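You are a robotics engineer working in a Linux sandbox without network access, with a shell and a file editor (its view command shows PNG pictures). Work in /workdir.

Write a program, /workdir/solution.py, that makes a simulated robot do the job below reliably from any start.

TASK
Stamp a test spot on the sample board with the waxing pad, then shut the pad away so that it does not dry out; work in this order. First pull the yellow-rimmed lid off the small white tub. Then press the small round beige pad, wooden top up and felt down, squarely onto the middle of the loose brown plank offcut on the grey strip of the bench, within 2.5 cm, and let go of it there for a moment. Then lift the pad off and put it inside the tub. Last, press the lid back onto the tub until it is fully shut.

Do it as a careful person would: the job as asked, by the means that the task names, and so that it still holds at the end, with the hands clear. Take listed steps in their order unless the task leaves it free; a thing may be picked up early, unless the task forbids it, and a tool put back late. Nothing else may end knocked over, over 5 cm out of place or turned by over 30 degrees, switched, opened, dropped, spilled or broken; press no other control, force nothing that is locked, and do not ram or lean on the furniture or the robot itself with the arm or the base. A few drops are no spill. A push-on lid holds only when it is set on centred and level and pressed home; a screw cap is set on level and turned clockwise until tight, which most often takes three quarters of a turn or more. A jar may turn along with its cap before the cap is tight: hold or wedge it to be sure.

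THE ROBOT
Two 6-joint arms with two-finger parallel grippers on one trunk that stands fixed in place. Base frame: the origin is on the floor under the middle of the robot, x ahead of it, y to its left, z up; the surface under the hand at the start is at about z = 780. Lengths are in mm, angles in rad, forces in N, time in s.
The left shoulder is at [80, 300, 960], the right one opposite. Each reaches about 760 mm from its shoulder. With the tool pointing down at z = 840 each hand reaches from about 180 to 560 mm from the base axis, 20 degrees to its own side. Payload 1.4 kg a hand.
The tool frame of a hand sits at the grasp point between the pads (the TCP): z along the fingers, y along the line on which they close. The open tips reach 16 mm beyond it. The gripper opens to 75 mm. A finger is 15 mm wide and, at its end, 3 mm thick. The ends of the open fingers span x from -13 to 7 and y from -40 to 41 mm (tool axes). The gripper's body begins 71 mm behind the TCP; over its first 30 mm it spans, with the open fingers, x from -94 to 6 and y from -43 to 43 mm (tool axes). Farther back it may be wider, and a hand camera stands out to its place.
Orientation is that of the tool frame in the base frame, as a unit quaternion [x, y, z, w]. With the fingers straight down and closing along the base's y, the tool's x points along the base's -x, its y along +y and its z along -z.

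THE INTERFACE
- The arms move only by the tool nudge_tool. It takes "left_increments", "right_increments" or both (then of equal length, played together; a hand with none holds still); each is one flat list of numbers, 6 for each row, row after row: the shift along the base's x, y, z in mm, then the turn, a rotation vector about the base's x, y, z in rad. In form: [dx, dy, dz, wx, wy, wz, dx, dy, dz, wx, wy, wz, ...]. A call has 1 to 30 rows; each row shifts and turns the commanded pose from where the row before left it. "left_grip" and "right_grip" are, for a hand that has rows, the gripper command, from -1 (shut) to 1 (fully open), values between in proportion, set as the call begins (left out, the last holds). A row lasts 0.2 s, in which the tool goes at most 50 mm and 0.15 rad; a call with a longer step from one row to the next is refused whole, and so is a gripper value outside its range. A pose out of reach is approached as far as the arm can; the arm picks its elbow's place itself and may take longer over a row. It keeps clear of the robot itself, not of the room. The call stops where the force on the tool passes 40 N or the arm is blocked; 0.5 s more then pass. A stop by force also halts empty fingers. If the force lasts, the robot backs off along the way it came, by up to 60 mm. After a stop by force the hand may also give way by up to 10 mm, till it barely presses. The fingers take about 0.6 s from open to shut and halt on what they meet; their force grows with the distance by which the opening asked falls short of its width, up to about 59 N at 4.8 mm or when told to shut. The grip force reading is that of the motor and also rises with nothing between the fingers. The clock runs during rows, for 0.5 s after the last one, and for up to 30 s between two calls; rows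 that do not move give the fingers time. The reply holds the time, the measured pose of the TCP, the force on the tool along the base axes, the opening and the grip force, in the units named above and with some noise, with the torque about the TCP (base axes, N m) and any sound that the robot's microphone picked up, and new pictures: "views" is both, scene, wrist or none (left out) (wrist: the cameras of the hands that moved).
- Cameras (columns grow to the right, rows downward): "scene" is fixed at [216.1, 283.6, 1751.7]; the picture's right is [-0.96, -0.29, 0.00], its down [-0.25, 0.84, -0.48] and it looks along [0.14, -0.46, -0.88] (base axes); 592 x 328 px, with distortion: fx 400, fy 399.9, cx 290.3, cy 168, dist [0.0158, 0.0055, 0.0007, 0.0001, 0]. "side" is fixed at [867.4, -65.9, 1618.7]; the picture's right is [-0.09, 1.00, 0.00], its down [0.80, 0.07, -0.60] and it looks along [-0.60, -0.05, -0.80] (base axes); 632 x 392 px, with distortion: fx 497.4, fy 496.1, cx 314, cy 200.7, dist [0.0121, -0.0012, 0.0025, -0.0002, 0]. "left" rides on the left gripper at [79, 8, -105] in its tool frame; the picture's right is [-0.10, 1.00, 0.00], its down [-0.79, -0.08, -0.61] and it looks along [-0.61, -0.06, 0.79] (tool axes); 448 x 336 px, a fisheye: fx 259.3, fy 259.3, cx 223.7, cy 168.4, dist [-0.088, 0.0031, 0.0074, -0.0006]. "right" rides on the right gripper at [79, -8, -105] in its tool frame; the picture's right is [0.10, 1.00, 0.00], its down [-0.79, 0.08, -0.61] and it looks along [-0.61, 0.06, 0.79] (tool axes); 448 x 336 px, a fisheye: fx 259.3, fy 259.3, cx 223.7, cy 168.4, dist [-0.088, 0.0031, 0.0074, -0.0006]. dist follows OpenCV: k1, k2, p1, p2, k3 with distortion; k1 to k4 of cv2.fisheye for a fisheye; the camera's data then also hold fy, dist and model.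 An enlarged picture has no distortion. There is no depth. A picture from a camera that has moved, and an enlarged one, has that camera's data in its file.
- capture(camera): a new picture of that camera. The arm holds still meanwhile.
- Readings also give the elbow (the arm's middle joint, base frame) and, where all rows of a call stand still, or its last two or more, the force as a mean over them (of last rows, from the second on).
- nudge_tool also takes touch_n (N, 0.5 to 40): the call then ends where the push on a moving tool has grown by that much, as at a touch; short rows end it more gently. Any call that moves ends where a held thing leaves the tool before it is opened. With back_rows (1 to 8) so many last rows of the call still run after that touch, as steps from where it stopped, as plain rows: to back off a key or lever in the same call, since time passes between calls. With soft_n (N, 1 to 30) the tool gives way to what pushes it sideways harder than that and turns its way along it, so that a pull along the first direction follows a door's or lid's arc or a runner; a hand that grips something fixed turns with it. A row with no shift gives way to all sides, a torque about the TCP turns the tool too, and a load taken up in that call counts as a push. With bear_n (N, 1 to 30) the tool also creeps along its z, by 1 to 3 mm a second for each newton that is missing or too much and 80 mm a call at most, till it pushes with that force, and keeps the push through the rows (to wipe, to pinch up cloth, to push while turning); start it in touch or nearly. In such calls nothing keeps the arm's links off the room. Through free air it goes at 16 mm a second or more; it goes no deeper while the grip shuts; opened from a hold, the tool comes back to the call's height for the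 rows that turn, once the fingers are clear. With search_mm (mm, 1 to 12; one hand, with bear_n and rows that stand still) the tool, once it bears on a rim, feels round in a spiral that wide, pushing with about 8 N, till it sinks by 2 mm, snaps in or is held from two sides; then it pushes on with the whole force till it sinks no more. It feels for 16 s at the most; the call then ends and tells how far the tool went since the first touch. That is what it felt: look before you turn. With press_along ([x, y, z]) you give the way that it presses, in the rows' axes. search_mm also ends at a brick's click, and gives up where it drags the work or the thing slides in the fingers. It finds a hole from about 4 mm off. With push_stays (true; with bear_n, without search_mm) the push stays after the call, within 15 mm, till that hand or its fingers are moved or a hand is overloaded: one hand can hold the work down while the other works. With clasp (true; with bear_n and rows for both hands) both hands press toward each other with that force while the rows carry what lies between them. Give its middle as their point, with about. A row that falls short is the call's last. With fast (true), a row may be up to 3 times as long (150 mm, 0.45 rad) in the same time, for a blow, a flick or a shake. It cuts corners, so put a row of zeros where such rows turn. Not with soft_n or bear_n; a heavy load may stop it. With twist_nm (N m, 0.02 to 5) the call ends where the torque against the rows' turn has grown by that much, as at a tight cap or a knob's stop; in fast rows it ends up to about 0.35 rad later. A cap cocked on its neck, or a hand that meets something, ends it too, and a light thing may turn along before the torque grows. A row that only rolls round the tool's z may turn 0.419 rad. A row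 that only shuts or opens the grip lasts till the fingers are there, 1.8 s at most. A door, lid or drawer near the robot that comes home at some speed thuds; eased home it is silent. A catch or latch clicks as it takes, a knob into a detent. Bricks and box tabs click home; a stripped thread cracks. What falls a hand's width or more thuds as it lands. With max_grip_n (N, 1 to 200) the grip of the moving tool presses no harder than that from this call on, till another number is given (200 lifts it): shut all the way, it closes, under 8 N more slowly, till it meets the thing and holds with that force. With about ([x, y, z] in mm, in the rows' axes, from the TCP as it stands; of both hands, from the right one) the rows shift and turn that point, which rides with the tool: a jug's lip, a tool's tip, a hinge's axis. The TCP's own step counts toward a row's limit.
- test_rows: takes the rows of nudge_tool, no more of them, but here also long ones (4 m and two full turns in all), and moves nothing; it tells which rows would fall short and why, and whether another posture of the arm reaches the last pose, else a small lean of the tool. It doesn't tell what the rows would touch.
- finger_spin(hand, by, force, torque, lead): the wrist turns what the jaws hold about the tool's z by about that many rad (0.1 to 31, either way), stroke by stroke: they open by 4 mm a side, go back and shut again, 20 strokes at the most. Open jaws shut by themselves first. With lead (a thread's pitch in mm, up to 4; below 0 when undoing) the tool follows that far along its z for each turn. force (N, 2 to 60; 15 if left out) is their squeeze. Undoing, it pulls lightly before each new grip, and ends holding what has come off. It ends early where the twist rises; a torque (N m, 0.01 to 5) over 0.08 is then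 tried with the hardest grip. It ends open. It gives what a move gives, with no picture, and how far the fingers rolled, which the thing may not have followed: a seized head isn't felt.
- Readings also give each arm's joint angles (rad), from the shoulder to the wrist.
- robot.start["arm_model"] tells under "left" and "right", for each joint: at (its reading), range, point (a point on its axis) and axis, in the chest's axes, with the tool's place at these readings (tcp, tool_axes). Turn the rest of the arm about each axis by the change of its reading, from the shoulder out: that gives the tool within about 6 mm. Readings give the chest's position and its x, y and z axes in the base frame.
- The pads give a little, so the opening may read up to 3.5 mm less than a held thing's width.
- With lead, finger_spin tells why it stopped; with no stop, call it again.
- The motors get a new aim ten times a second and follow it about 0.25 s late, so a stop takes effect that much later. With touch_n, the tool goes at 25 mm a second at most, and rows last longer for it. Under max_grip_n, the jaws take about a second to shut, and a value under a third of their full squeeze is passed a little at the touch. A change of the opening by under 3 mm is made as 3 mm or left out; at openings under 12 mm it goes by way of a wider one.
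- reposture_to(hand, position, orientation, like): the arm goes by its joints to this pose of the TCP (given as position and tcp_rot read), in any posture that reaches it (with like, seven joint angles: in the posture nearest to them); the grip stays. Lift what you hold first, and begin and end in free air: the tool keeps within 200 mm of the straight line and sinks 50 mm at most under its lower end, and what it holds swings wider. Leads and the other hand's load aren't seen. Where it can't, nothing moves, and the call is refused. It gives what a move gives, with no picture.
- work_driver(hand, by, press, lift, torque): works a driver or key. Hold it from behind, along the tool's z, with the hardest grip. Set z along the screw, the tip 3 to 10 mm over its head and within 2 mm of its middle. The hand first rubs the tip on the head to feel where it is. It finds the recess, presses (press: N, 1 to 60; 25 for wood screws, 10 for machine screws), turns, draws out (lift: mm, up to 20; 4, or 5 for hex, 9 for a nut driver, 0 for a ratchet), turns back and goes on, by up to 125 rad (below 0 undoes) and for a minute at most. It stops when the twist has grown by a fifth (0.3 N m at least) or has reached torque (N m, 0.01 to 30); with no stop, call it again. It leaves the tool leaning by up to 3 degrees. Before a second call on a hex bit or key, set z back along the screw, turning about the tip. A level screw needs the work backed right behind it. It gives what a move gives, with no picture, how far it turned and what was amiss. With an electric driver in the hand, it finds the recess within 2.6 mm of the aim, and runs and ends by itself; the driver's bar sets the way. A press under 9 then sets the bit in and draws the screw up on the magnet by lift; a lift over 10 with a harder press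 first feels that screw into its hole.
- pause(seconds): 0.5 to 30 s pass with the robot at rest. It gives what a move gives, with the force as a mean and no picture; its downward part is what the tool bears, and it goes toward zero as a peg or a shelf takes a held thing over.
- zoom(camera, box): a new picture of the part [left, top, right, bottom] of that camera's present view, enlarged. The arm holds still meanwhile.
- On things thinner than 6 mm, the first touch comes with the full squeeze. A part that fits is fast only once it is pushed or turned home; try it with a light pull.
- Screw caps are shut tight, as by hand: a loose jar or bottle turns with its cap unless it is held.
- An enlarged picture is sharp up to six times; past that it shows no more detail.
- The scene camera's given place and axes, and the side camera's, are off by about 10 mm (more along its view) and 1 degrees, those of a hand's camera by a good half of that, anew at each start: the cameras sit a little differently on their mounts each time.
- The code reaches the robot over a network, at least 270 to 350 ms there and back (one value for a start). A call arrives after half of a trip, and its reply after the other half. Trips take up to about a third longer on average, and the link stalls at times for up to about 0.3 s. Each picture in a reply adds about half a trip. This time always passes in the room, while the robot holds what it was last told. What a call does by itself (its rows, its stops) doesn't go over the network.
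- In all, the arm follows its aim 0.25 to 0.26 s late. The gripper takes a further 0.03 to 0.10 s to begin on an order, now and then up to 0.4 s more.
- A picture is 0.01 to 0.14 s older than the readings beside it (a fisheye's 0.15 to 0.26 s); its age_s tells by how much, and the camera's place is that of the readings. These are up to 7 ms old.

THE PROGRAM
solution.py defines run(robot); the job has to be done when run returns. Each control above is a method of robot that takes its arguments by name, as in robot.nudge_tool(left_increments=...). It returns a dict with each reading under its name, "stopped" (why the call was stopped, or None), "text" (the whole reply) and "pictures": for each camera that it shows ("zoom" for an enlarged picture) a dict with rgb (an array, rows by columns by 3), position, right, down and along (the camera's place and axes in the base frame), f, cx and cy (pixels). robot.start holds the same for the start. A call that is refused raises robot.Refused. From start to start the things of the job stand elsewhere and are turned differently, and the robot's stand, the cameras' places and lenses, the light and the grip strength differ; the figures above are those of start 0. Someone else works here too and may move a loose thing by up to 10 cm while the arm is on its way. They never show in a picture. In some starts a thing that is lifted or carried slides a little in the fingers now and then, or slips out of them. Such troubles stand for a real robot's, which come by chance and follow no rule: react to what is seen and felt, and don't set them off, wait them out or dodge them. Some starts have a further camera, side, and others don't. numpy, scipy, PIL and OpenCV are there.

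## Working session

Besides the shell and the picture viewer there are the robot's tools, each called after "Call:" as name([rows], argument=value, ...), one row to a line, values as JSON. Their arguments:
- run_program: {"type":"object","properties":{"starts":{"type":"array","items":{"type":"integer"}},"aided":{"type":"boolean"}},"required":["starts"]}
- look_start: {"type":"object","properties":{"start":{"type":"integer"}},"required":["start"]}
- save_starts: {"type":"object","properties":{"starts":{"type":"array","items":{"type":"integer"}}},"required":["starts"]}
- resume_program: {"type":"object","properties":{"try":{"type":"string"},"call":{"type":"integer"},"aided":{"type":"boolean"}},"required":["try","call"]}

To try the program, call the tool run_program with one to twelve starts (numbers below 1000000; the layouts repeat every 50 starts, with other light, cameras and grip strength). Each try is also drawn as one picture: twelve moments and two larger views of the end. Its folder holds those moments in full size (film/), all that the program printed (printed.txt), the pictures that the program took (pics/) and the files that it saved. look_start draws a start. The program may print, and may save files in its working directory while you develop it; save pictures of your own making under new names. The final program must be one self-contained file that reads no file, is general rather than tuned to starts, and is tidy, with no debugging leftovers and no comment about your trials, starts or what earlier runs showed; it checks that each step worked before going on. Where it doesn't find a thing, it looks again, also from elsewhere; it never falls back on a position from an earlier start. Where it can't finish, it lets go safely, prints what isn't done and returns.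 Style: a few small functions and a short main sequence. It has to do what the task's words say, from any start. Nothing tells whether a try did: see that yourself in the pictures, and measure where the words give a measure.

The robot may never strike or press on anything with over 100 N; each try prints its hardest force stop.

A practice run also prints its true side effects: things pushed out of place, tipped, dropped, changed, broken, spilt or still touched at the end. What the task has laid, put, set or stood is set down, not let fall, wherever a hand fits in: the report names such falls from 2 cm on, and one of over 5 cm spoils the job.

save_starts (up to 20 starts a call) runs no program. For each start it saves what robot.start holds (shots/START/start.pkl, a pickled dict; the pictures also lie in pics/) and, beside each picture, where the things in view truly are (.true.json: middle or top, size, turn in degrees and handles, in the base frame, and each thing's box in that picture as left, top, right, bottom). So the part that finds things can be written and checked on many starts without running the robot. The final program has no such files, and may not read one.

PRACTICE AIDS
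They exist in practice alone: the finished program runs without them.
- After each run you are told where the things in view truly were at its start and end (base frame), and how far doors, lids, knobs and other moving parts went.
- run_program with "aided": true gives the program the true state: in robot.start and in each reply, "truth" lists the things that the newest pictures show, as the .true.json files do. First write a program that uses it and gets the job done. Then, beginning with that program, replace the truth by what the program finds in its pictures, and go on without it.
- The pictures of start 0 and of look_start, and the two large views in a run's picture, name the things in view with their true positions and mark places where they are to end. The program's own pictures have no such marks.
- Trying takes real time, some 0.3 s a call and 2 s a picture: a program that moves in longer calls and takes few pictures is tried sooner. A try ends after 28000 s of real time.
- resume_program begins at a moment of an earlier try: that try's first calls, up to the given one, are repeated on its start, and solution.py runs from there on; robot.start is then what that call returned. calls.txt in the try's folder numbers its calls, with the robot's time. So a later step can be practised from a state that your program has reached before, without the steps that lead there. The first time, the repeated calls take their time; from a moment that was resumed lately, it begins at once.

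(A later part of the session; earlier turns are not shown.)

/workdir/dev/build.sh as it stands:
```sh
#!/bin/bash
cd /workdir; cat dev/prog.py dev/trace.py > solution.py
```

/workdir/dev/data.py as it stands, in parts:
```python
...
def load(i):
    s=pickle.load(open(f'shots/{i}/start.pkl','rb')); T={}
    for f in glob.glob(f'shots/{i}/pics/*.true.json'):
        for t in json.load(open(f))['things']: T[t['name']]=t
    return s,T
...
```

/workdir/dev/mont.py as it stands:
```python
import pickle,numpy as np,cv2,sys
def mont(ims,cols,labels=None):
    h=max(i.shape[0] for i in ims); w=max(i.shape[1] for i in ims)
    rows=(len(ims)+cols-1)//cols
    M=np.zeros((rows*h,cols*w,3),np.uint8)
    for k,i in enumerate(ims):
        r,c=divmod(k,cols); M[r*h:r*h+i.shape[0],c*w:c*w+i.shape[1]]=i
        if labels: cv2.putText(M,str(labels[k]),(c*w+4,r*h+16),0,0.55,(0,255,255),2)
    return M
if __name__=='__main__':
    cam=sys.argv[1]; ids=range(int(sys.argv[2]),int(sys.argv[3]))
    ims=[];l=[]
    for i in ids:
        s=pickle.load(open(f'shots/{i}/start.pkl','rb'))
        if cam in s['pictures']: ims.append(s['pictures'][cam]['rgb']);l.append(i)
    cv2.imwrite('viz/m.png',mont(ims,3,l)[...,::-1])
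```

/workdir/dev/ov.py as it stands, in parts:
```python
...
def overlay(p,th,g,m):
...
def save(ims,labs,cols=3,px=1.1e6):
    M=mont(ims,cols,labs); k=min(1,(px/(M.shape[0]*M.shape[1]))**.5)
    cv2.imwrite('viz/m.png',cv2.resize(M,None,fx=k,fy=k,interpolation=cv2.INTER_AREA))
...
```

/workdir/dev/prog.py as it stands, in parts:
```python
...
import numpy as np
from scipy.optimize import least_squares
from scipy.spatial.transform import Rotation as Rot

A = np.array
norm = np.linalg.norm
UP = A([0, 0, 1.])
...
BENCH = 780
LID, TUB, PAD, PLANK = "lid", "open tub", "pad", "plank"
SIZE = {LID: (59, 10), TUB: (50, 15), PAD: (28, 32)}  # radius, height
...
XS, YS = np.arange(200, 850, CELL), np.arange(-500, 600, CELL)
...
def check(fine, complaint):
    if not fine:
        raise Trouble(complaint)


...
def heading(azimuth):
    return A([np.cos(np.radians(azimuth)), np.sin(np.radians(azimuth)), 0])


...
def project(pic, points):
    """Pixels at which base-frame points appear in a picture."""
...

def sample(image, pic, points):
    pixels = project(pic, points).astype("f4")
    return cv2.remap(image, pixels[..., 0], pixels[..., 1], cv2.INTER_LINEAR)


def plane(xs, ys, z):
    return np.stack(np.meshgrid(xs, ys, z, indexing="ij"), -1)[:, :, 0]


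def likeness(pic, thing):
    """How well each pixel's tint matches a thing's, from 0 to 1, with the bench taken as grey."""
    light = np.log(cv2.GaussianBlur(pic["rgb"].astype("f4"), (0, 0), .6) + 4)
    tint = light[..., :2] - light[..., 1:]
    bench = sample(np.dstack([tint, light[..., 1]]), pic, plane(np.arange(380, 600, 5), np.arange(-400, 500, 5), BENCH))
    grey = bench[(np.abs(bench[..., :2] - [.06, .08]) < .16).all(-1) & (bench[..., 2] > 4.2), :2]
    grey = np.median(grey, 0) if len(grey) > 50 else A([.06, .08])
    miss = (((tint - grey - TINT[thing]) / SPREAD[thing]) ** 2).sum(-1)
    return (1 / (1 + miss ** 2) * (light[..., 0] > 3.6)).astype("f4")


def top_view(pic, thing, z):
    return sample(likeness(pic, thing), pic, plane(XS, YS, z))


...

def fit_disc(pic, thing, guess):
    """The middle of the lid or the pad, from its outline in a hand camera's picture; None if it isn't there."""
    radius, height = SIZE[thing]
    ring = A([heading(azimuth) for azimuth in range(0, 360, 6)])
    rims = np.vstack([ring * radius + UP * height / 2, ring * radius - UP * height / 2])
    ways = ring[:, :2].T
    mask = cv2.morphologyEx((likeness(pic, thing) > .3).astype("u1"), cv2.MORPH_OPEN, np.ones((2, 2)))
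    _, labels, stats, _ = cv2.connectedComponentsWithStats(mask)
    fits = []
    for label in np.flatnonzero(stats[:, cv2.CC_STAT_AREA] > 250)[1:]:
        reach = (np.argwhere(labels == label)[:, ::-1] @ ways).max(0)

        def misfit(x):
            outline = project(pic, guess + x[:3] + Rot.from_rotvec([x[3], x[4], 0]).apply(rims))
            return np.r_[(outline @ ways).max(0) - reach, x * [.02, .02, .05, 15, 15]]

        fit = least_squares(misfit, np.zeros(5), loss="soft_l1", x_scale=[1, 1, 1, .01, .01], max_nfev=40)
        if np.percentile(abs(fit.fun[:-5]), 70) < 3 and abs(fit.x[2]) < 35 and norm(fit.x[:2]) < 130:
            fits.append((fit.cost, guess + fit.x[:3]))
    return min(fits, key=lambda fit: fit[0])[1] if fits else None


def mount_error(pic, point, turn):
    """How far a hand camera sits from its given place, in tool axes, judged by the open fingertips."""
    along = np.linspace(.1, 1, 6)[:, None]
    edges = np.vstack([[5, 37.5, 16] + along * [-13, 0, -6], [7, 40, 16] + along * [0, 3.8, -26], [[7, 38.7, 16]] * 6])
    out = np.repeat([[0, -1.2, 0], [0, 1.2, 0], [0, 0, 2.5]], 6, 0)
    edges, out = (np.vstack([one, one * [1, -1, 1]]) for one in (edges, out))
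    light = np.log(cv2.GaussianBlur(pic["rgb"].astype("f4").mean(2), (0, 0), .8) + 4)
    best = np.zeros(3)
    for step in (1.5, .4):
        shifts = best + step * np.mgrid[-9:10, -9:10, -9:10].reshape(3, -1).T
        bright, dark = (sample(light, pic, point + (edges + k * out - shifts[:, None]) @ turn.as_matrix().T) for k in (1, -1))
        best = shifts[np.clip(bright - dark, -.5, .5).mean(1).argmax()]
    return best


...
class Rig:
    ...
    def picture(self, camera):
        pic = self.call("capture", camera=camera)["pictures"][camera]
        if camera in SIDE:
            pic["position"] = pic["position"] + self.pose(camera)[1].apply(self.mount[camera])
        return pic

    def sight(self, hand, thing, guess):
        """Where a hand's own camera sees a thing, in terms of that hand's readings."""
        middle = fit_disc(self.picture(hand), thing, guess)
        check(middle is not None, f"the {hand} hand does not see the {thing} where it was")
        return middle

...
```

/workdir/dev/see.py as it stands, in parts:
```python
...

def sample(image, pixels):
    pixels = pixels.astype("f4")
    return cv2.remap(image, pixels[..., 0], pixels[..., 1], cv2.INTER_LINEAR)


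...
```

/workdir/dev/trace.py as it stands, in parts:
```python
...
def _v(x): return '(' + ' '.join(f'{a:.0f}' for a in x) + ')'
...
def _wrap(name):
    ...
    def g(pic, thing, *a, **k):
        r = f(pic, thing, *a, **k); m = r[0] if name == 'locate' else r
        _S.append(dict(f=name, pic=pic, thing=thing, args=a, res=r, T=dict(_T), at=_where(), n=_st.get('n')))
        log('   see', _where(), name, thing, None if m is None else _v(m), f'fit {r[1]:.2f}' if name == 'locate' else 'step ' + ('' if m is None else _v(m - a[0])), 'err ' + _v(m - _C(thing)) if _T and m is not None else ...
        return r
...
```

```bash
cd /workdir && cat > dev/ov2.py <<'E'
import sys,pickle; sys.path.insert(0,'dev')
from ov import *
# usage: ov2.py cols run:n[,n..] ...   (n = call number; refits with the current code)
ims=[];labs=[]
for a in sys.argv[2:]:
    r,ns=a.split(':'); S=pickle.load(open(f'runs/{r}/shots.pkl','rb'))
    for n in ns.split(','):
        for s in S:
            if s['n']==int(n):
                if s['f']=='fit_disc': ims.append(overlay(s['pic'],s['thing'],s['args'][0],fit_disc(s['pic'],s['thing'],s['args'][0])))
                else: ims.append(cv2.cvtColor(np.ascontiguousarray(s['pic']['rgb']),cv2.COLOR_RGB2BGR))
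                labs.append(f"{r[-4:]} {n} {s['at']}")
save(ims,labs,int(sys.argv[1]))
E
grep -E 'see |TROUBLE' runs/023_start2/log.txt | head -5 | cut -c1-140; echo; grep -vE ' nud .*\) *$' runs/023_start3/log.txt | grep -E 'see |TROUBLE|!!' | cut -c1-150 | awk 'NR<=62' | grep -vE 'pick_pad' | sed 's/ | tub.*!!/ !!/'; python3 - <<'E'
import pickle
for r in('023_start2','023_start3'):
    print([(s['n'],s['at']) for s in pickle.load(open(f'/workdir/runs/{r}/shots.pkl','rb')) if s['res'] is None])
E
```

```text
   8.0    see pinch_rim:326 locate lid (585 -126 868) fit 0.38 err (12 17 0)
  12.3    see pinch_rim:339 fit_disc lid (590 -159 862) step (5 -34 -6) err (17 -16 -6)
  12.3    see pinch_rim:339 fit_disc lid None step  
  12.3 TROUBLE pinch_rim:339 the right hand does not see the lid where it was
  28.4    see pinch_rim:326 locate lid (584 -126 868) fit 0.41 err (11 17 0)

   7.8    see pinch_rim:326 locate lid (591 -186 868) fit 0.60 err (6 -5 -0)
  12.0    see pinch_rim:339 fit_disc lid (587 -198 874) step (-4 -13 6) err (2 -17 6)
  12.0    see pinch_rim:339 fit_disc lid (609 -174 859) step (18 11 -9) err (24 7 -9)
  15.8    see pinch_rim:339 fit_disc lid (580 -200 882) step (-7 -2 8) err (-5 -19 14)
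  15.8    see pinch_rim:339 fit_disc lid (612 -168 861) step (3 6 2) err (27 13 -7)
  19.6    see pinch_rim:339 fit_disc lid (578 -198 884) step (-1 2 2) err (-7 -17 16)
  19.6    see pinch_rim:339 fit_disc lid (611 -168 861) step (-1 -0 0) err (26 13 -7)
  34.6 28 pull_lid:357 nud l(575 -122 896) F(6 0 -4) o8 r(578 -235 875) F(1 -3 -3) o8 | tub(597 -183 825)0 lid(1 0 13)1 pad(552 -36 796)0 pl(602 159) 
  54.9    see pull_lid:372 locate open tub (597 -186 861) fit 0.55 err (-0 -3 36)
  56.4    see stamp:446 locate plank (598 148 795) fit 0.71 err (-4 -11 8)
  56.4    see stamp:446 locate pad (557 -45 796) fit 0.85 err (5 -9 -0)
  89.6    see stamp:460 locate pad (585 134 811) fit 0.83 err (-2 -12 -0)
  89.6    see stamp:460 locate plank (598 148 795) fit 0.71 err (-4 -11 8)
  89.6 TROUBLE stamp:461 the pad is off the plank's middle
  95.2    see stamp:446 locate plank (598 148 795) fit 0.71 err (-4 -11 8)
  95.2    see stamp:446 locate pad (591 135 796) fit 0.82 err (4 -11 -15)
 128.2 94 stamp:459 nud l(589 152 951) F(-4 1 -1) o75 !! ["left hand out of reach
 130.2    see stamp:460 locate pad (588 145 811) fit 0.83 err (-2 -12 0)
 130.2    see stamp:460 locate plank (598 148 795) fit 0.71 err (-4 -11 8)
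 130.2    see stow_pad:466 locate open tub (597 -186 861) fit 0.55 err (-0 -3 36)
 130.2    see stow_pad:467 locate pad (588 145 811) fit 0.83 err (-2 -12 0)
 153.3 115 stow_pad:475 nud l(600 -171 908) F(-0 -0 -3) o53 !! ['left hand out 
 154.3 116 stow_pad:475 nud l(604 -175 916) F(-1 -0 -4) o53 !! ['left hand out 
 155.5 117 stow_pad:475 nud l(606 -178 921) F(-0 0 -2) o53 !! ['left hand out o
 161.8 120 stow_pad:479 nud l(603 -193 885) F(7 -7 0) o67 !! ['left hand out of 
 165.2 122 stow_pad:481 nud l(591 -168 1030) F(-5 4 -1) o67 !! ['left hand out o
 167.2    see stow_pad:482 locate open tub (597 -185 861) fit 0.54 err (-1 -4 36)
 167.2    see stow_pad:483 locate pad (376 -275 796) fit 0.46 err (-226 -101 -4)
 167.2    see lay_lid:378 locate open tub (597 -185 861) fit 0.55 err (-1 -4 36)
 167.2    see lay_lid:383 locate lid (564 -365 903) fit 0.50 err (11 -6 -1)
 174.4    see lay_lid:389 locate lid (598 -191 905) fit 0.53 err (7 -4 -1)
 176.2    see lay_lid:389 locate lid (601 -179 891) fit 0.53 err (7 -5 -1)
 179.0    see lay_lid:389 locate lid (601 -178 887) fit 0.52 err (7 -5 -1)
 187.1    see press_lid:401 locate lid (603 -184 868) fit 0.62 err (8 -6 -4)
 189.5    see press_lid:405 fit_disc lid None step  
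 189.5 TROUBLE press_lid:405 the right hand does not see the lid where it was
 201.2    see pinch_rim:326 locate lid (603 -184 868) fit 0.63 err (8 -6 -4)
 205.5    see pinch_rim:339 fit_disc lid (600 -195 881) step (-3 -11 13) err (5 -17 9)
 205.5    see pinch_rim:339 fit_disc lid (618 -173 866) step (15 11 -2) err (23 5 -6)
 209.3    see pinch_rim:339 fit_disc lid (587 -194 885) step (-13 1 4) err (-8 -16 13)
 209.3    see pinch_rim:339 fit_disc lid (624 -164 865) step (6 9 -1) err (29 14 -7)
 213.5    see pinch_rim:339 fit_disc lid (588 -194 888) step (0 -0 3) err (-7 -16 16)
 213.5    see pinch_rim:339 fit_disc lid (621 -164 866) step (-3 -0 1) err (26 14 -6)
 245.2    see pull_lid:372 locate open tub (607 -182 861) fit 0.55 err (-2 -3 36)
 245.2    see lay_lid:378 locate open tub (610 -183 861) fit 0.54 err (1 -4 36)
 245.2    see lay_lid:383 locate lid (570 -353 898) fit 0.53 err (13 -9 -7)
 252.0    see lay_lid:389 locate lid (607 -189 904) fit 0.56 err (9 -5 -6)
 253.7    see lay_lid:389 locate lid (614 -177 892) fit 0.57 err (8 -7 -6)
 255.2    see lay_lid:389 locate lid (612 -176 880) fit 0.57 err (8 -6 -7)
 264.2    see press_lid:401 locate lid (612 -179 868) fit 0.63 err (9 -6 -4)
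[(10, 'pinch_rim:339'), (24, 'pinch_rim:339'), (38, 'pinch_rim:339')]
[(141, 'press_lid:405'), (264, 'press_lid:405')]
```

```bash
cd /workdir && python3 dev/ov2.py 3 023_start2:9,10 023_start3:141,13,14 023_start4:17,18,40 023_start3:40
```

```text
(no output)
```

View /workdir/viz/m.png

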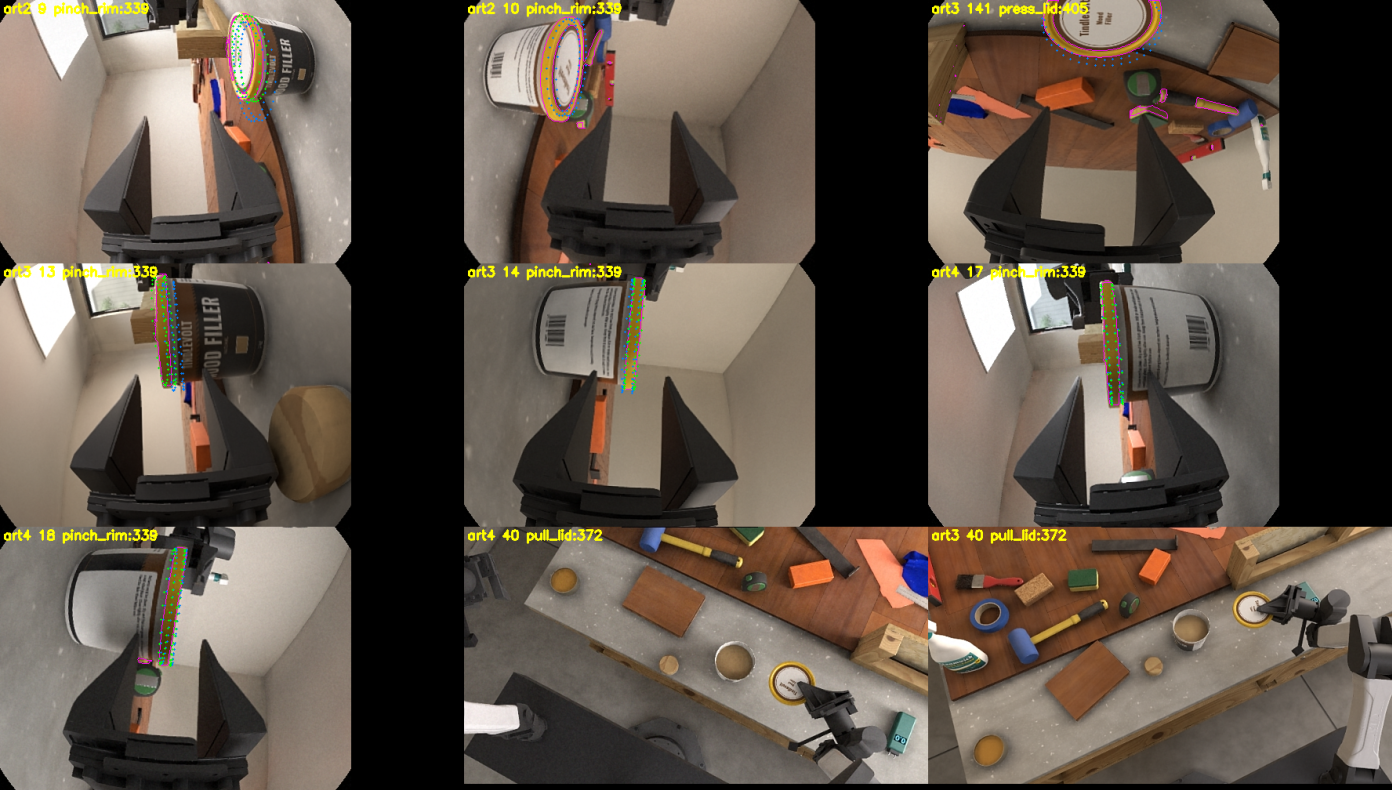

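```bash
cd /workdir && python3 - <<'E'
import sys,pickle; sys.path.insert(0,'dev')
from ov import *
ims=[];labs=[]
for r,n in(('023_start4',17),('023_start4',18),('023_start3',17),('023_start3',18)):
    s=[s for s in pickle.load(open(f'runs/{r}/shots.pkl','rb')) if s['n']==n][0]; p=s['pic']; m=s['res']
    u=project(p,m); x0,y0=int(u[0]-35),max(0,int(u[1]-95)); K=4
    im=cv2.resize(cv2.cvtColor(np.ascontiguousarray(p['rgb'][y0:y0+190,x0:x0+70]),cv2.COLOR_RGB2BGR),None,fx=K,fy=K,interpolation=cv2.INTER_CUBIC)
    mk=cv2.resize(likeness(p,LID)[y0:y0+190,x0:x0+70],None,fx=K,fy=K)>.3
    cv2.drawContours(im,cv2.findContours(mk.astype('u1'),cv2.RETR_LIST,cv2.CHAIN_APPROX_NONE)[0],-1,(255,0,255),1)
    ims.append(im); labs.append(r[-1]+' '+str(n))
save(ims,labs,4)
E
```

```text
(no output)
```

View /workdir/viz/m.png

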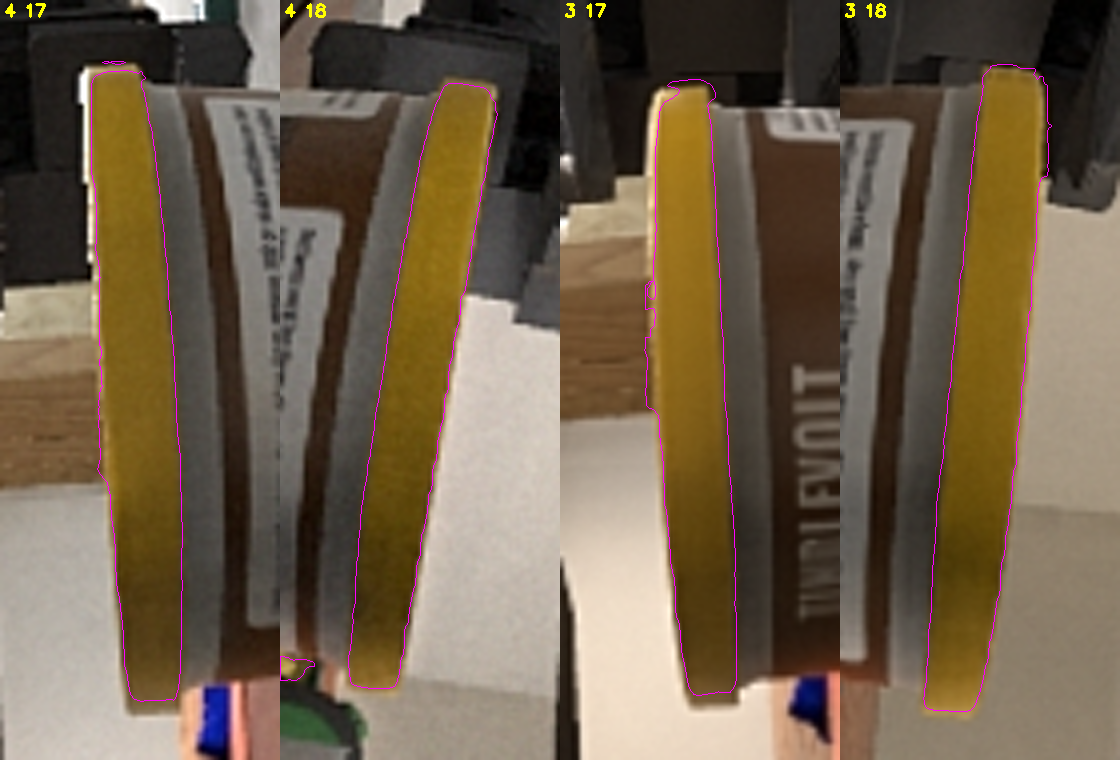

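```bash
cd /workdir && python3 - <<'E'
s=open('dev/prog.py').read()
a=s.index('def fit_disc'); b=s.index('def mount_error')
s=s[:a]+'''def fit_disc(pic, thing, guess):
    """The middle of the lid or the pad, from its outline in a hand camera's picture; None if it isn't there."""
    radius, height = SIZE[thing]
    ring = A([heading(azimuth) for azimuth in range(0, 360, 5)])
    rims = np.vstack([ring * radius + UP * height / 2, ring * radius - UP * height / 2])
    ways, like = ring[:, :2].T, likeness(pic, thing)

    def outline(x):
        return project(pic, guess + x[:3] + Rot.from_rotvec([x[3], x[4], 0]).apply(rims))

    # Slide the expected outline over the picture to where it divides the thing's tint from the rest.
    x = np.zeros(5)
    points = outline(x)
    depth = (points @ ways).max(0) - points @ ways
    normals, shifts = ways.T[depth.argmin(1)], np.mgrid[-90:91:3, -90:91:3].reshape(2, -1).T
    inner, outer = (sample(like, (points + k * normals)[depth.min(1) < 1] + shifts[:, None]) for k in (-4, 7))
    shift = shifts[(inner - outer).mean(1).argmax()]
    # Then fit place and tilt to how far the tinted pixels nearby reach in each direction.
    extents = np.argwhere(cv2.medianBlur(like, 3) > .3)[:, ::-1] @ ways
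    for margin in (16, 8, 4):
        points, shift = outline(x) + shift, 0
        near = extents[(extents < (points @ ways).max(0) + margin).all(1)]
        tips = points[(points @ ways).argmax(0)]
        shown = ((tips > 3) & (tips < A(like.shape[::-1]) - 3)).all(1)
        if len(near) < 200:
            return None
        fit = least_squares(lambda x: np.r_[((outline(x) @ ways).max(0) - near.max(0) - 1.5)[shown], x * [.03, .03, .03, 15, 15]],
                            x, loss="soft_l1", x_scale=[1, 1, 1, .01, .01], max_nfev=40)
        x = fit.x
    return guess + x[:3] if (abs(fit.fun[:-5]) < 2.5).sum() > .5 * len(ring) and abs(x[2]) < 35 else None


'''+s[b:]
s=s.replace('''def sample(image, pic, points):
    pixels = project(pic, points).astype("f4")
''','''def sample(image, pixels):
    pixels = pixels.astype("f4")
''')
s=s.replace('sample(np.dstack([tint, light[..., 1]]), pic, plane(np.arange(380, 600, 5), np.arange(-400, 500, 5), BENCH))','sample(np.dstack([tint, light[..., 1]]), project(pic, plane(np.arange(380, 600, 5), np.arange(-400, 500, 5), BENCH)))')
s=s.replace('sample(likeness(pic, thing), pic, plane(XS, YS, z))','sample(likeness(pic, thing), project(pic, plane(XS, YS, z)))')
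s=s.replace('sample(light, pic, point + (edges + k * out - shifts[:, None]) @ turn.as_matrix().T)','sample(light, project(pic, point + (edges + k * out - shifts[:, None]) @ turn.as_matrix().T))')
open('dev/prog.py','w').write(s)
E
cat > dev/refit.py <<'E'
import sys,pickle,time,glob; sys.path.insert(0,'dev')
from prog import *
np.set_printoptions(precision=0,suppress=True,linewidth=200)
rng=np.random.default_rng(0); tot=bad=0; t0=time.time()
for r in sorted(sum([glob.glob('runs/'+a) for a in sys.argv[1:]],[])):
    for s in pickle.load(open(f'{r}/shots.pkl','rb')):
        if s['f']!='fit_disc': continue
        g=s['args'][0]; m=fit_disc(s['pic'],s['thing'],g); tot+=1
        if m is None: print(r,s['n'],s['at'],'None; old',s['res']); continue
        ms=[fit_disc(s['pic'],s['thing'],m+rng.normal(0,1,3)*[16,16,8]) for _ in range(3)]
        d=[99 if k is None else norm(k-m) for k in ms]
        if max(d)>4 or s['res'] is None or norm(m-s['res'])>9: print(r,s['n'],s['at'],'vs old',None if s['res'] is None else m-s['res'],'perturbed',A(d))
print(tot,(time.time()-t0)/tot/4)
E
python3 dev/refit.py '023*'
```

```text
runs/023_start2 10 pinch_rim:339 vs old None perturbed [2. 3. 2.]
runs/023_start2 24 pinch_rim:339 vs old None perturbed [1. 1. 1.]
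runs/023_start2 38 pinch_rim:339 vs old None perturbed [3. 3. 1.]
runs/023_start3 10 pinch_rim:339 vs old [-14.  -9.  19.] perturbed [ 3.  8. 15.]
runs/023_start3 46 pick_pad:435 vs old [-8.  5.  8.] perturbed [0. 0. 0.]
runs/023_start3 74 pick_pad:435 vs old [-8.  2.  8.] perturbed [0. 0. 0.]
runs/023_start3 80 pick_pad:435 None; old [597. 135. 811.]
runs/023_start3 102 pick_pad:435 vs old [-24.   8.   9.] perturbed [0. 0. 0.]
runs/023_start3 106 pick_pad:435 vs old [-24.  10.  13.] perturbed [13. 17.  1.]
runs/023_start3 108 pick_pad:435 vs old [-21.   8.  14.] perturbed [3. 3. 6.]
runs/023_start3 141 press_lid:405 vs old None perturbed [0. 0. 0.]
runs/023_start3 153 pinch_rim:339 vs old [-11.  -5.  13.] perturbed [2. 2. 9.]
runs/023_start3 221 pinch_rim:339 vs old [-10.  -5.  12.] perturbed [10. 15. 12.]
runs/023_start3 224 pinch_rim:339 vs old [-3.  3. -2.] perturbed [0. 0. 4.]
runs/023_start3 225 pinch_rim:339 vs old [-28.  -9.  -1.] perturbed [24.  5. 24.]
runs/023_start3 229 pinch_rim:339 None; old [ 627. -157.  865.]
runs/023_start3 264 press_lid:405 vs old None perturbed [0. 0. 0.]
runs/023_start4 10 pinch_rim:339 vs old [-15. -28.  25.] perturbed [ 0. 12.  0.]
runs/023_start4 14 pinch_rim:339 vs old [-5. -4. -0.] perturbed [ 0. 18. 18.]
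runs/023_start4 18 pinch_rim:339 vs old [ -7. -11.  -4.] perturbed [1. 1. 1.]
runs/023_start4 46 pick_pad:435 None; old [387.  68. 791.]
runs/023_start4 48 pick_pad:435 vs old [-5.  3.  6.] perturbed [0. 0. 8.]
runs/023_start4 74 pick_pad:435 vs old [-14.   3.  12.] perturbed [0. 0. 0.]
runs/023_start4 78 pick_pad:435 vs old [-5.  1.  2.] perturbed [ 0.  0. 15.]
runs/023_start4 119 pinch_rim:339 vs old [-14. -25.  23.] perturbed [1. 0. 4.]
runs/023_start4 127 pinch_rim:339 vs old [-4. -3. -1.] perturbed [7. 8. 8.]
runs/023_start4 162 press_lid:405 None; old None
60 0.05469628969828288
```

```bash
cd /workdir && python3 dev/ov2.py 3 023_start3:10,80,106,225 023_start4:10,46
```

```text
(no output)
```

View /workdir/viz/m.png

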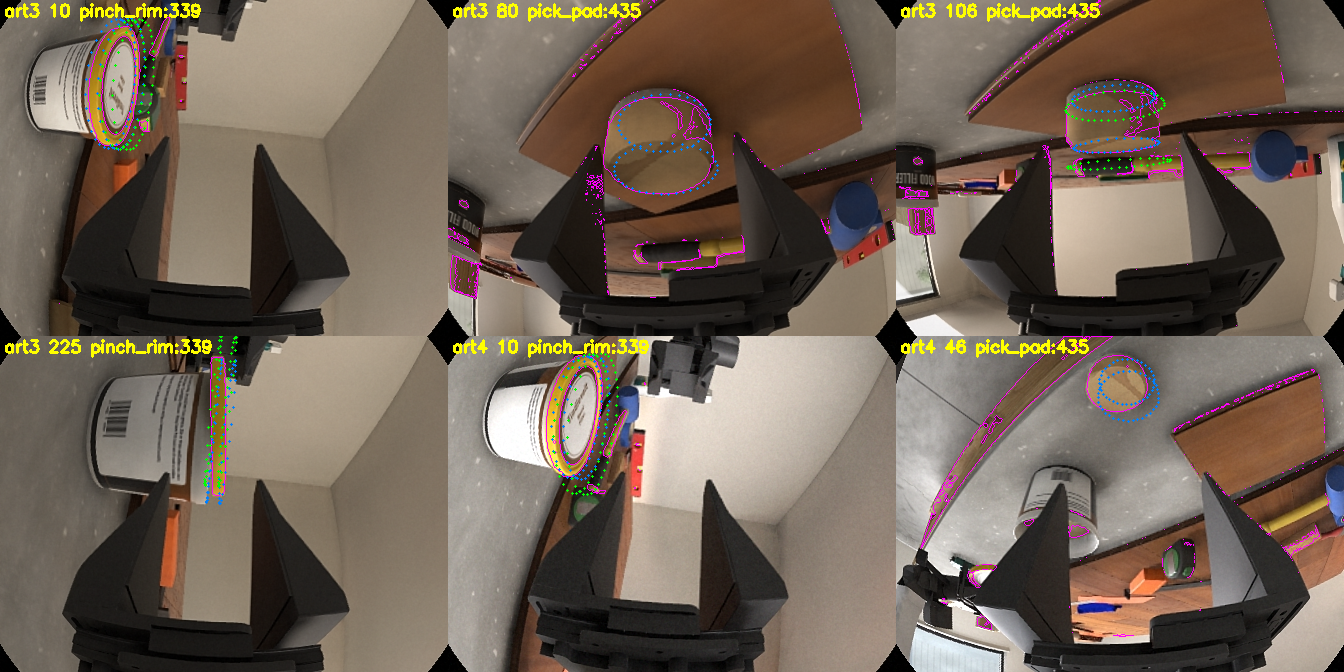

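```bash
cd /workdir && python3 - <<'E'
s=open('dev/prog.py').read()
a=s.index('def fit_disc'); b=s.index('def mount_error')
s=s[:a]+'''def fit_disc(pic, thing, guess):
    """The place near a guess where the lid's or the pad's outline best parts its tint from the rest, and how well."""
    radius, height = SIZE[thing]
    ring = A([heading(azimuth) for azimuth in range(0, 360, 6)])
    wall = np.vstack([ring * radius + UP * z for z in np.linspace(-height / 2, height / 2, 5)])
    ways, like = ring[:, :2], np.clip(2 * likeness(pic, thing), 0, 1)

    def pixels(fits, points):
        return project(pic, guess + fits[:, None, :3] + points + np.cross(fits[:, None, 3:] * [1, 1, 0], points))

    fits, chance = np.zeros((1, 6)), np.random.default_rng(0)
    for spread in .65 ** np.arange(10):
        reach = pixels(fits[-1:], wall)[0] @ ways.T
        depth = reach.max(0) - reach
        edge = depth.min(1) < .6
        fits = np.repeat(fits, 1500 // len(fits), 0) + spread * chance.normal(size=(1500, 6)) * [20, 20, 12, .04, .04, 0]
        outline, out = pixels(fits, wall[edge]), ways[depth.argmin(1)[edge]]
        contrast = np.mean([sample(like, outline - k * out) - sample(like, outline + k * out) for k in (1.5, 4)], (0, 2))
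        fits = fits[(contrast - norm(fits[:, 3:], axis=1) ** 2 * 3).argsort()[-15:]]
    return guess + fits[:, :3].mean(0), contrast.max()


'''+s[b:]
s=s.replace("from scipy.optimize import least_squares\n","")
s=s.replace('''        middle = fit_disc(self.picture(hand), thing, guess)
        check(middle is not None, f"''','''        middle, fit = fit_disc(self.picture(hand), thing, guess)
        check(fit > .35, f"''')
open('dev/prog.py','w').write(s)
s=open('dev/trace.py').read()
s=s.replace("m = r[0] if name == 'locate' else r","m = r[0]").replace("f'fit {r[1]:.2f}' if name == 'locate' else 'step ' + ('' if m is None else _v(m - a[0]))","f'fit {r[1]:.2f}', '' if name == 'locate' else 'step ' + _v(m - a[0])")
open('dev/trace.py','w').write(s)
s=open('dev/ov2.py').read().replace("fit_disc(s['pic'],s['thing'],s['args'][0])))","fit_disc(s['pic'],s['thing'],s['args'][0])[0]))"); open('dev/ov2.py','w').write(s)
E
cat > dev/refit.py <<'E'
import sys,pickle,time,glob; sys.path.insert(0,'dev')
from prog import *
from multiprocessing import Pool
np.set_printoptions(precision=0,suppress=True,linewidth=200); cv2.setNumThreads(1)
def one(a):
    r,s=a; rng=np.random.default_rng(s['n']); g=s['args'][0]; m,f=fit_disc(s['pic'],s['thing'],g)
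    old=s['res'][0] if isinstance(s['res'],tuple) else s['res']
    d=[norm(fit_disc(s['pic'],s['thing'],m+rng.normal(0,1,3)*[16,16,8])[0]-m) for _ in range(3)]
    return r,s['n'],s['at'],s['thing'],f,None if old is None else m-old,d
if __name__=='__main__':
    J=[(r,s) for r in sorted(sum([glob.glob('runs/'+a) for a in sys.argv[1:]],[])) for s in pickle.load(open(f'{r}/shots.pkl','rb')) if s['f']=='fit_disc']
    t0=time.process_time(); one(J[0]); print('time',(time.process_time()-t0)/4)
    R=Pool().map(one,J)
    for r,n,at,th,f,o,d in R:
        if max(d)>4 or o is None or norm(o)>9 or f<.5: print(r[5:],n,at,f'{f:.2f}','vs old',o,'perturbed',A(d))
    for th in(LID,PAD): print(th,len(R),'fit x100',100*np.percentile([r[4] for r in R if r[3]==th],[0,10,50]),'spread x10',10*np.percentile([r[6] for r in R if r[3]==th],[50,90,99]))
E
nproc; python3 dev/refit.py '023*'
```

```text
2
time 0.14267902249999997
023_start2 9 pinch_rim:339 0.52 vs old [-4.  2.  9.] perturbed [0. 0. 0.]
023_start2 10 pinch_rim:339 0.80 vs old None perturbed [0. 0. 0.]
023_start2 23 pinch_rim:339 0.51 vs old [-4.  2.  8.] perturbed [0. 0. 0.]
023_start2 24 pinch_rim:339 0.79 vs old None perturbed [0. 0. 0.]
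023_start2 38 pinch_rim:339 0.78 vs old None perturbed [0. 0. 0.]
023_start3 9 pinch_rim:339 0.46 vs old [-5.  3.  8.] perturbed [2. 0. 0.]
023_start3 13 pinch_rim:339 0.72 vs old [ 3. -3.  1.] perturbed [37.  3.  0.]
023_start3 74 pick_pad:435 0.78 vs old [-9.  2.  6.] perturbed [0. 0. 0.]
023_start3 78 pick_pad:435 0.65 vs old [ 0.  1. -1.] perturbed [7. 8. 8.]
023_start3 102 pick_pad:435 0.57 vs old [-19.   6.   7.] perturbed [2. 3. 2.]
023_start3 141 press_lid:405 0.53 vs old None perturbed [0. 1. 0.]
023_start3 152 pinch_rim:339 0.39 vs old [-3.  0. -7.] perturbed [0. 0. 0.]
023_start3 156 pinch_rim:339 0.62 vs old [ 23. -79.  -3.] perturbed [64. 22. 13.]
023_start3 160 pinch_rim:339 0.69 vs old [-2.  0. -0.] perturbed [ 1.  0. 52.]
023_start3 220 pinch_rim:339 0.36 vs old [-5.  3. -4.] perturbed [2. 2. 2.]
023_start3 224 pinch_rim:339 0.60 vs old [ 25. -77.  -5.] perturbed [59. 59. 33.]
023_start3 228 pinch_rim:339 0.60 vs old [ 20. -52.  -2.] perturbed [25. 44. 45.]
023_start3 264 press_lid:405 0.56 vs old None perturbed [1. 1. 0.]
023_start4 9 pinch_rim:339 0.49 vs old [-4.  2.  8.] perturbed [0. 0. 0.]
023_start4 74 pick_pad:435 0.72 vs old [-10.   2.   6.] perturbed [1. 2. 2.]
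023_start4 118 pinch_rim:339 0.48 vs old [-4.  2.  9.] perturbed [0. 0. 0.]
023_start4 162 press_lid:405 0.18 vs old None perturbed [51. 57. 51.]
lid 60 fit x100 [18. 48. 76.] spread x10 [  2. 223. 590.]
pad 60 fit x100 [57. 58. 73.] spread x10 [ 6. 30. 84.]
```

```bash
cd /workdir && python3 - <<'E'
s=open('dev/prog.py').read()
s=s.replace('''        contrast = np.mean([sample(like, outline - k * out) - sample(like, outline + k * out) for k in (1.5, 4)], (0, 2))
''','''        steps = [sample(like, outline - k * out) - sample(like, outline + k * out) for k in (1.5, 4)]
        contrast = np.average(np.mean(steps, 0), 1, 1 / (out @ out.T > .85).sum(1))
''')
s=s.replace("edge = depth.min(1) < .6","edge = depth.min(1) < .4")
open('dev/prog.py','w').write(s)
E
python3 dev/refit.py '023*'
```

```text
time 0.12032163875000002
023_start2 9 pinch_rim:339 0.56 vs old [-4.  2.  8.] perturbed [1. 1. 1.]
023_start2 10 pinch_rim:339 0.81 vs old None perturbed [0. 0. 0.]
023_start2 24 pinch_rim:339 0.80 vs old None perturbed [0. 0. 0.]
023_start2 38 pinch_rim:339 0.80 vs old None perturbed [0. 0. 0.]
023_start3 9 pinch_rim:339 0.50 vs old [-5.  3.  7.] perturbed [1. 1. 0.]
023_start3 13 pinch_rim:339 0.69 vs old [-1.  0.  1.] perturbed [34.  0.  0.]
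023_start3 17 pinch_rim:339 0.64 vs old [-3.  2. -0.] perturbed [5. 0. 5.]
023_start3 102 pick_pad:435 0.53 vs old [ 30. -17. -24.] perturbed [10.  2.  1.]
023_start3 106 pick_pad:435 0.57 vs old [ 6. -3. -1.] perturbed [ 1.  1. 13.]
023_start3 141 press_lid:405 0.56 vs old None perturbed [1. 0. 0.]
023_start3 152 pinch_rim:339 0.43 vs old [-4.  2. -6.] perturbed [2. 1. 1.]
023_start3 156 pinch_rim:339 0.66 vs old [ 1. -1. -1.] perturbed [29.  1.  4.]
023_start3 220 pinch_rim:339 0.40 vs old [-6.  4. -2.] perturbed [0. 0. 0.]
023_start3 224 pinch_rim:339 0.55 vs old [ 10. -36.  -3.] perturbed [37. 67. 58.]
023_start3 228 pinch_rim:339 0.53 vs old [ 25. -64.  -2.] perturbed [10. 11. 33.]
023_start3 264 press_lid:405 0.56 vs old None perturbed [1. 1. 1.]
023_start4 162 press_lid:405 0.14 vs old None perturbed [ 4. 47. 39.]
lid 60 fit x100 [14. 52. 74.] spread x10 [  3.  39. 558.]
pad 60 fit x100 [52. 56. 74.] spread x10 [  5.  11. 113.]
```

```bash
cd /workdir && python3 dev/ov2.py 3 023_start3:13,224,228,102,106,220
```

```text
(no output)
```

View /workdir/viz/m.png

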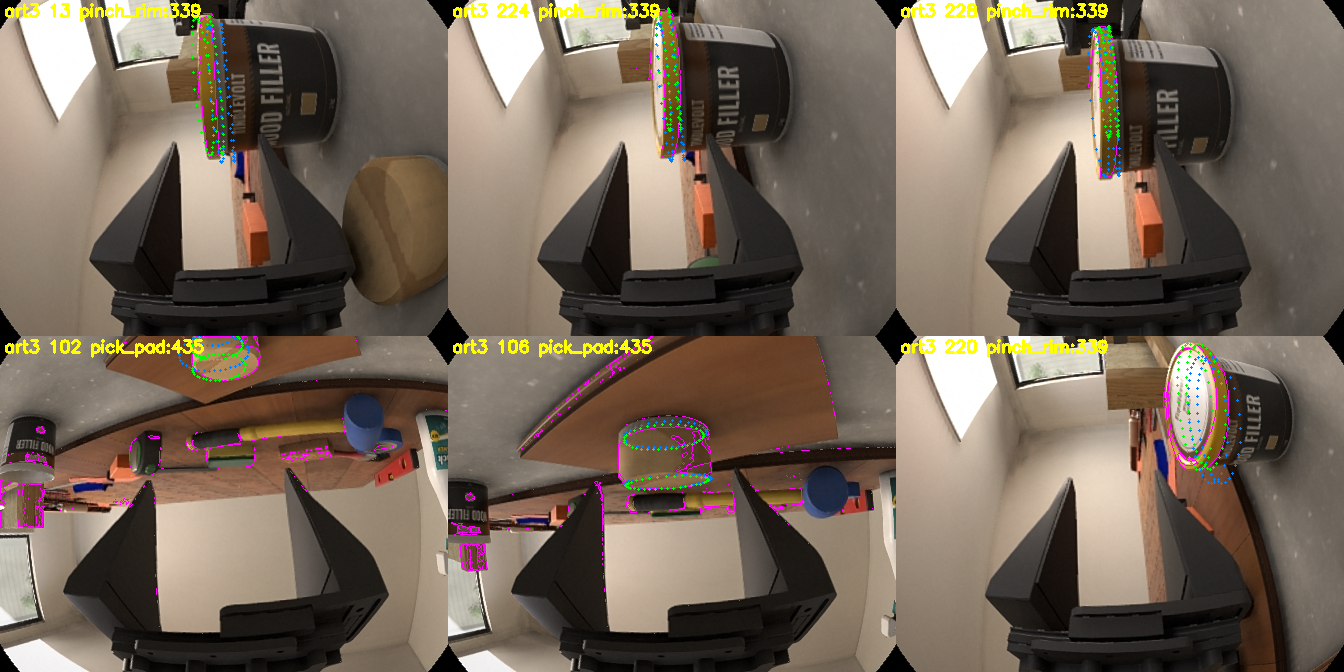

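```bash
cd /workdir && python3 - <<'E'
s=open('dev/prog.py').read()
s=s.replace('''    ways, like = ring[:, :2], np.clip(2 * likeness(pic, thing), 0, 1)
''','''    if thing == LID:  # its top glares, so only the near half of its skirt counts
        wall = wall[wall[:, :2] @ (pic["position"] - guess)[:2] > 0]
    ways, like = ring[:, :2], np.clip(2 * likeness(pic, thing), 0, 1)
''')
s=s.replace("(contrast - norm(fits[:, 3:], axis=1) ** 2 * 3)","(contrast - norm(fits / [200, 200, 120, .55, .55, 1], axis=1) ** 2)")
open('dev/prog.py','w').write(s)
E
python3 dev/refit.py '023*'; grep -E 'pinch_rim:34[1-5]|stamp:45[0-7]|pick_pad:438|stow_pad:47[4-9]' runs/023_start3/log.txt | head -34 | sed 's/ pl([0-9 ]*)//; s/left hand out of reach, approached as far as the arm can//' | cut -c8-200
```

```text
time 0.07681835549999999
023_start2 10 pinch_rim:339 0.82 vs old None perturbed [0. 0. 1.]
023_start2 24 pinch_rim:339 0.82 vs old None perturbed [0. 0. 0.]
023_start2 38 pinch_rim:339 0.81 vs old None perturbed [0. 1. 0.]
023_start3 13 pinch_rim:339 0.69 vs old [-0. -0.  0.] perturbed [47.  0.  0.]
023_start3 17 pinch_rim:339 0.66 vs old [-3.  2.  1.] perturbed [5. 5. 0.]
023_start3 102 pick_pad:435 0.54 vs old [-16.   6.   5.] perturbed [0. 0. 0.]
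023_start3 141 press_lid:405 0.41 vs old None perturbed [3. 3. 1.]
023_start3 152 pinch_rim:339 0.63 vs old [-4.  1. -8.] perturbed [ 2.  2. 10.]
023_start3 156 pinch_rim:339 0.74 vs old [ 2. -1. -0.] perturbed [ 0.  5. 15.]
023_start3 220 pinch_rim:339 0.57 vs old [-5.  2. -9.] perturbed [ 3.  1. 21.]
023_start3 228 pinch_rim:339 0.72 vs old [-2.  0.  0.] perturbed [ 1.  2. 24.]
023_start3 264 press_lid:405 0.47 vs old None perturbed [2. 0. 0.]
023_start4 9 pinch_rim:339 0.54 vs old [-4.  2.  8.] perturbed [7. 2. 7.]
023_start4 13 pinch_rim:339 0.76 vs old [-3.  3. -1.] perturbed [42.  0.  0.]
023_start4 118 pinch_rim:339 0.65 vs old [-3.  1.  2.] perturbed [7. 3. 7.]
023_start4 162 press_lid:405 0.36 vs old None perturbed [2. 9. 7.]
lid 60 fit x100 [36. 56. 73.] spread x10 [  7.  56. 381.]
pad 60 fit x100 [53. 56. 74.] spread x10 [ 4. 19. 25.]
11 pinch_rim:341 nud l(563 -101 877) F(-10 4 5) o45 r(558 -263 858) F(-6 1 5) o45 | tub(585 -181 825)0 lid(0 0 0)0 pad(552 -36 796)0
12 pinch_rim:341 nud l(564 -102 876) F(-6 4 2) o45 r(563 -263 860) F(-5 2 3) o45 | tub(585 -181 825)0 lid(0 0 0)0 pad(552 -36 796)0
15 pinch_rim:341 nud l(560 -118 878) F(-4 3 2) o45 r(574 -242 860) F(-6 1 4) o45 | tub(585 -181 825)0 lid(0 0 0)0 pad(552 -36 796)0
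16 pinch_rim:341 nud l(560 -118 878) F(3 -1 -2) o45 r(574 -242 861) F(0 -0 -2) o45 | tub(585 -181 825)0 lid(0 0 0)0 pad(552 -36 796)0
19 pinch_rim:341 nud l(560 -124 879) F(-2 4 -2) o45 r(575 -238 861) F(-4 -2 2) o45 | tub(585 -181 825)0 lid(0 0 0)0 pad(552 -36 796)0
20 pinch_rim:341 nud l(563 -124 879) F(-9 8 0) o45 r(576 -237 861) F(-2 -4 -4) o45 | tub(588 -182 825)0 lid(0 0 0)0 pad(552 -36 796)0
21 pinch_rim:342 nud l(571 -125 880) F(-10 9 4) o45 r(578 -236 861) F(-4 -5 -0) o45 | tub(593 -183 825)0 lid(0 0 0)0 pad(552 -36 796)0
22 pinch_rim:343 nud l(576 -124 883) F(-6 7 -1) o8 r(579 -235 862) F(-2 -5 -0) o8 | tub(598 -184 825)1 lid(0 0 1)1 pad(552 -36 796)0
23 pinch_rim:345 nud l(575 -123 883) F(9 -2 -1) o8 r(578 -235 862) F(0 -4 -1) o8 | tub(597 -183 825)0 lid(1 0 0)0 pad(552 -36 796)0
54 pick_pad:438 nud l(561 -56 810) F(0 -0 1) o52 | tub(597 -183 825)0 lid(-44 -175 33)3 pad(552 -37 796)0
56 stamp:450 nud l(599 136 844) F(13 -4 -1) o52 | tub(597 -183 825)0 lid(-44 -175 33)3 pad(585 147 832)2
57 stamp:451 nud l(601 137 836) F(6 -2 -1) o52 | tub(597 -183 825)0 lid(-44 -175 33)3 pad(587 146 824)1
58 stamp:453 nud l(603 137 831) F(5 -2 -0) o52 | tub(597 -183 825)0 lid(-44 -175 33)3 pad(589 145 819)0
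59 stamp:455 nud l(593 138 820) F(-5 2 6) o52 | tub(597 -183 825)0 lid(-44 -175 33)3 pad(580 148 812)2
60 stamp:456 nud l(599 137 826) F(-1 0 -1) o52 | tub(597 -183 825)0 lid(-44 -175 33)3 pad(585 146 814)1
61 stamp:457 nud l(599 137 826) F(-1 0 -2) o75 | tub(597 -183 825)0 lid(-44 -175 33)3 pad(587 146 811)0
83 pick_pad:438 nud l(599 134 819) F(7 -2 3) o53 | tub(597 -183 825)0 lid(-44 -176 34)3 pad(587 145 811)0
85 stamp:450 nud l(604 143 866) F(-13 4 -3) o53 | tub(597 -183 825)0 lid(-44 -176 34)3 pad(583 153 850)2
86 stamp:451 nud l(602 149 834) F(14 -5 0) o53 | tub(597 -183 825)0 lid(-44 -176 34)3 pad(593 155 833)0
87 stamp:451 nud l(605 148 840) F(-5 2 -2) o53 | tub(597 -183 825)0 lid(-44 -176 34)3 pad(591 156 831)1
88 stamp:451 nud l(607 147 848) F(-6 1 -3) o53 | tub(597 -183 825)0 lid(-44 -176 34)3 pad(594 155 839)0
89 stamp:453 nud l(608 146 838) F(8 -2 -0) o53 | tub(597 -183 825)0 lid(-44 -176 34)3 pad(594 155 829)0
90 stamp:455 nud l(592 149 818) F(4 -1 2) o53 | tub(597 -183 825)0 lid(-44 -176 35)3 pad(579 159 813)4
91 stamp:456 nud l(609 146 840) F(-4 0 -2) o53 | tub(597 -183 825)0 lid(-44 -176 35)3 pad(596 155 832)1
92 stamp:457 nud l(609 146 841) F(-2 1 -1) o75 | tub(597 -183 825)0 lid(-44 -176 35)3 pad(590 157 811)0
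112 pick_pad:438 nud l(602 149 831) F(0 -0 1) o53 | tub(597 -183 825)0 lid(-44 -176 35)3 pad(590 159 811)0
114 stow_pad:474 nud l(601 -170 961) F(-11 9 -2) o53 | tub(597 -183 825)0 lid(-44 -176 35)3 pad(594 -149 911)13
115 stow_pad:475 nud l(600 -171 908) F(-0 -0 -3) o53 | tub(597 -183 825)0 lid(-44 -176 35)3 pad(594 -151 893)13 !! [': row 2 (row 2: the arm is stretched; short by 21.0 mm and 0.017 rad)']
116 stow_pad:475 nud l(604 -175 916) F(-1 -0 -4) o53 | tub(597 -183 825)0 lid(-44 -176 35)3 pad(598 -155 892)14 !! [': row 1 (row 1: the arm is stretched; short by 8.0 mm and 0.017 rad)']
117 stow_pad:475 nud l(606 -178 921) F(-0 0 -2) o53 | tub(597 -183 825)0 lid(-44 -176 35)3 pad(599 -157 888)14 !! [': row 1 (row 1: the arm is stretched; short by 4.0 mm and 0.0 rad)']
118 stow_pad:477 nud l(610 -188 935) F(-8 5 4) o53 | tub(597 -183 825)0 lid(-44 -176 36)3 pad(595 -162 855)12
119 stow_pad:478 nud l(606 -189 883) F(7 -8 2) o53 | tub(597 -183 825)0 lid(-44 -176 36)3 pad(601 -173 852)16
120 stow_pad:479 nud l(603 -193 885) F(7 -7 0) o67 | tub(598 -181 825)0 lid(-45 -178 36)3 pad(602 -174 800)0 !! [': row 1 (row 1: the arm is stretched; short by 0.0 mm and 0.052 rad)']
154 pinch_rim:341 nud l(573 -96 886) F(-10 4 5) o45 r(572 -265 872) F(-7 2 3) o45 | tub(598 -181 825)0 lid(-3 3 4)5 pad(602 -174 800)0
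```

```bash
cd /workdir && python3 - <<'E'
import sys,pickle; sys.path.insert(0,'dev')
from ov import *
ims=[];labs=[]
for r,n in(('023_start4',40),('023_start3',40)):
    S=pickle.load(open(f'runs/{r}/shots.pkl','rb')); s=[s for s in S if s['n']==n][0]; p=s['pic']; m=s['res'][0]
    e=S[0]['res'][0]-S[0]['T']['lid']['centre']; c=A(s['T']['wood filler tub']['centre'])+e; print(p['position'],m,c)
    g=np.arange(-80,80,.5); P=project(p,plane(c[0]+g,c[1]+g,869.))
    for src in(np.ascontiguousarray(p['rgb'][...,::-1]),cv2.cvtColor((likeness(p,TUB)*255).astype('u1'),cv2.COLOR_GRAY2BGR)):
        im=sample(src,P); cv2.circle(im,(160,160),110,(0,0,255),1); ims.append(im); labs.append(r[-1])
save(ims,labs,4)
E
```

```text
[ 261.6  -75.4 1772.5] [475.13802368 -97.66999301 861.00003756] [479.69261054 -95.40324947 825.00002837]
[ 237.5   86.2 1724.8] [ 596.55153151 -186.05243479  861.00000614] [ 603.14358336 -187.61929538  824.99999911]
```

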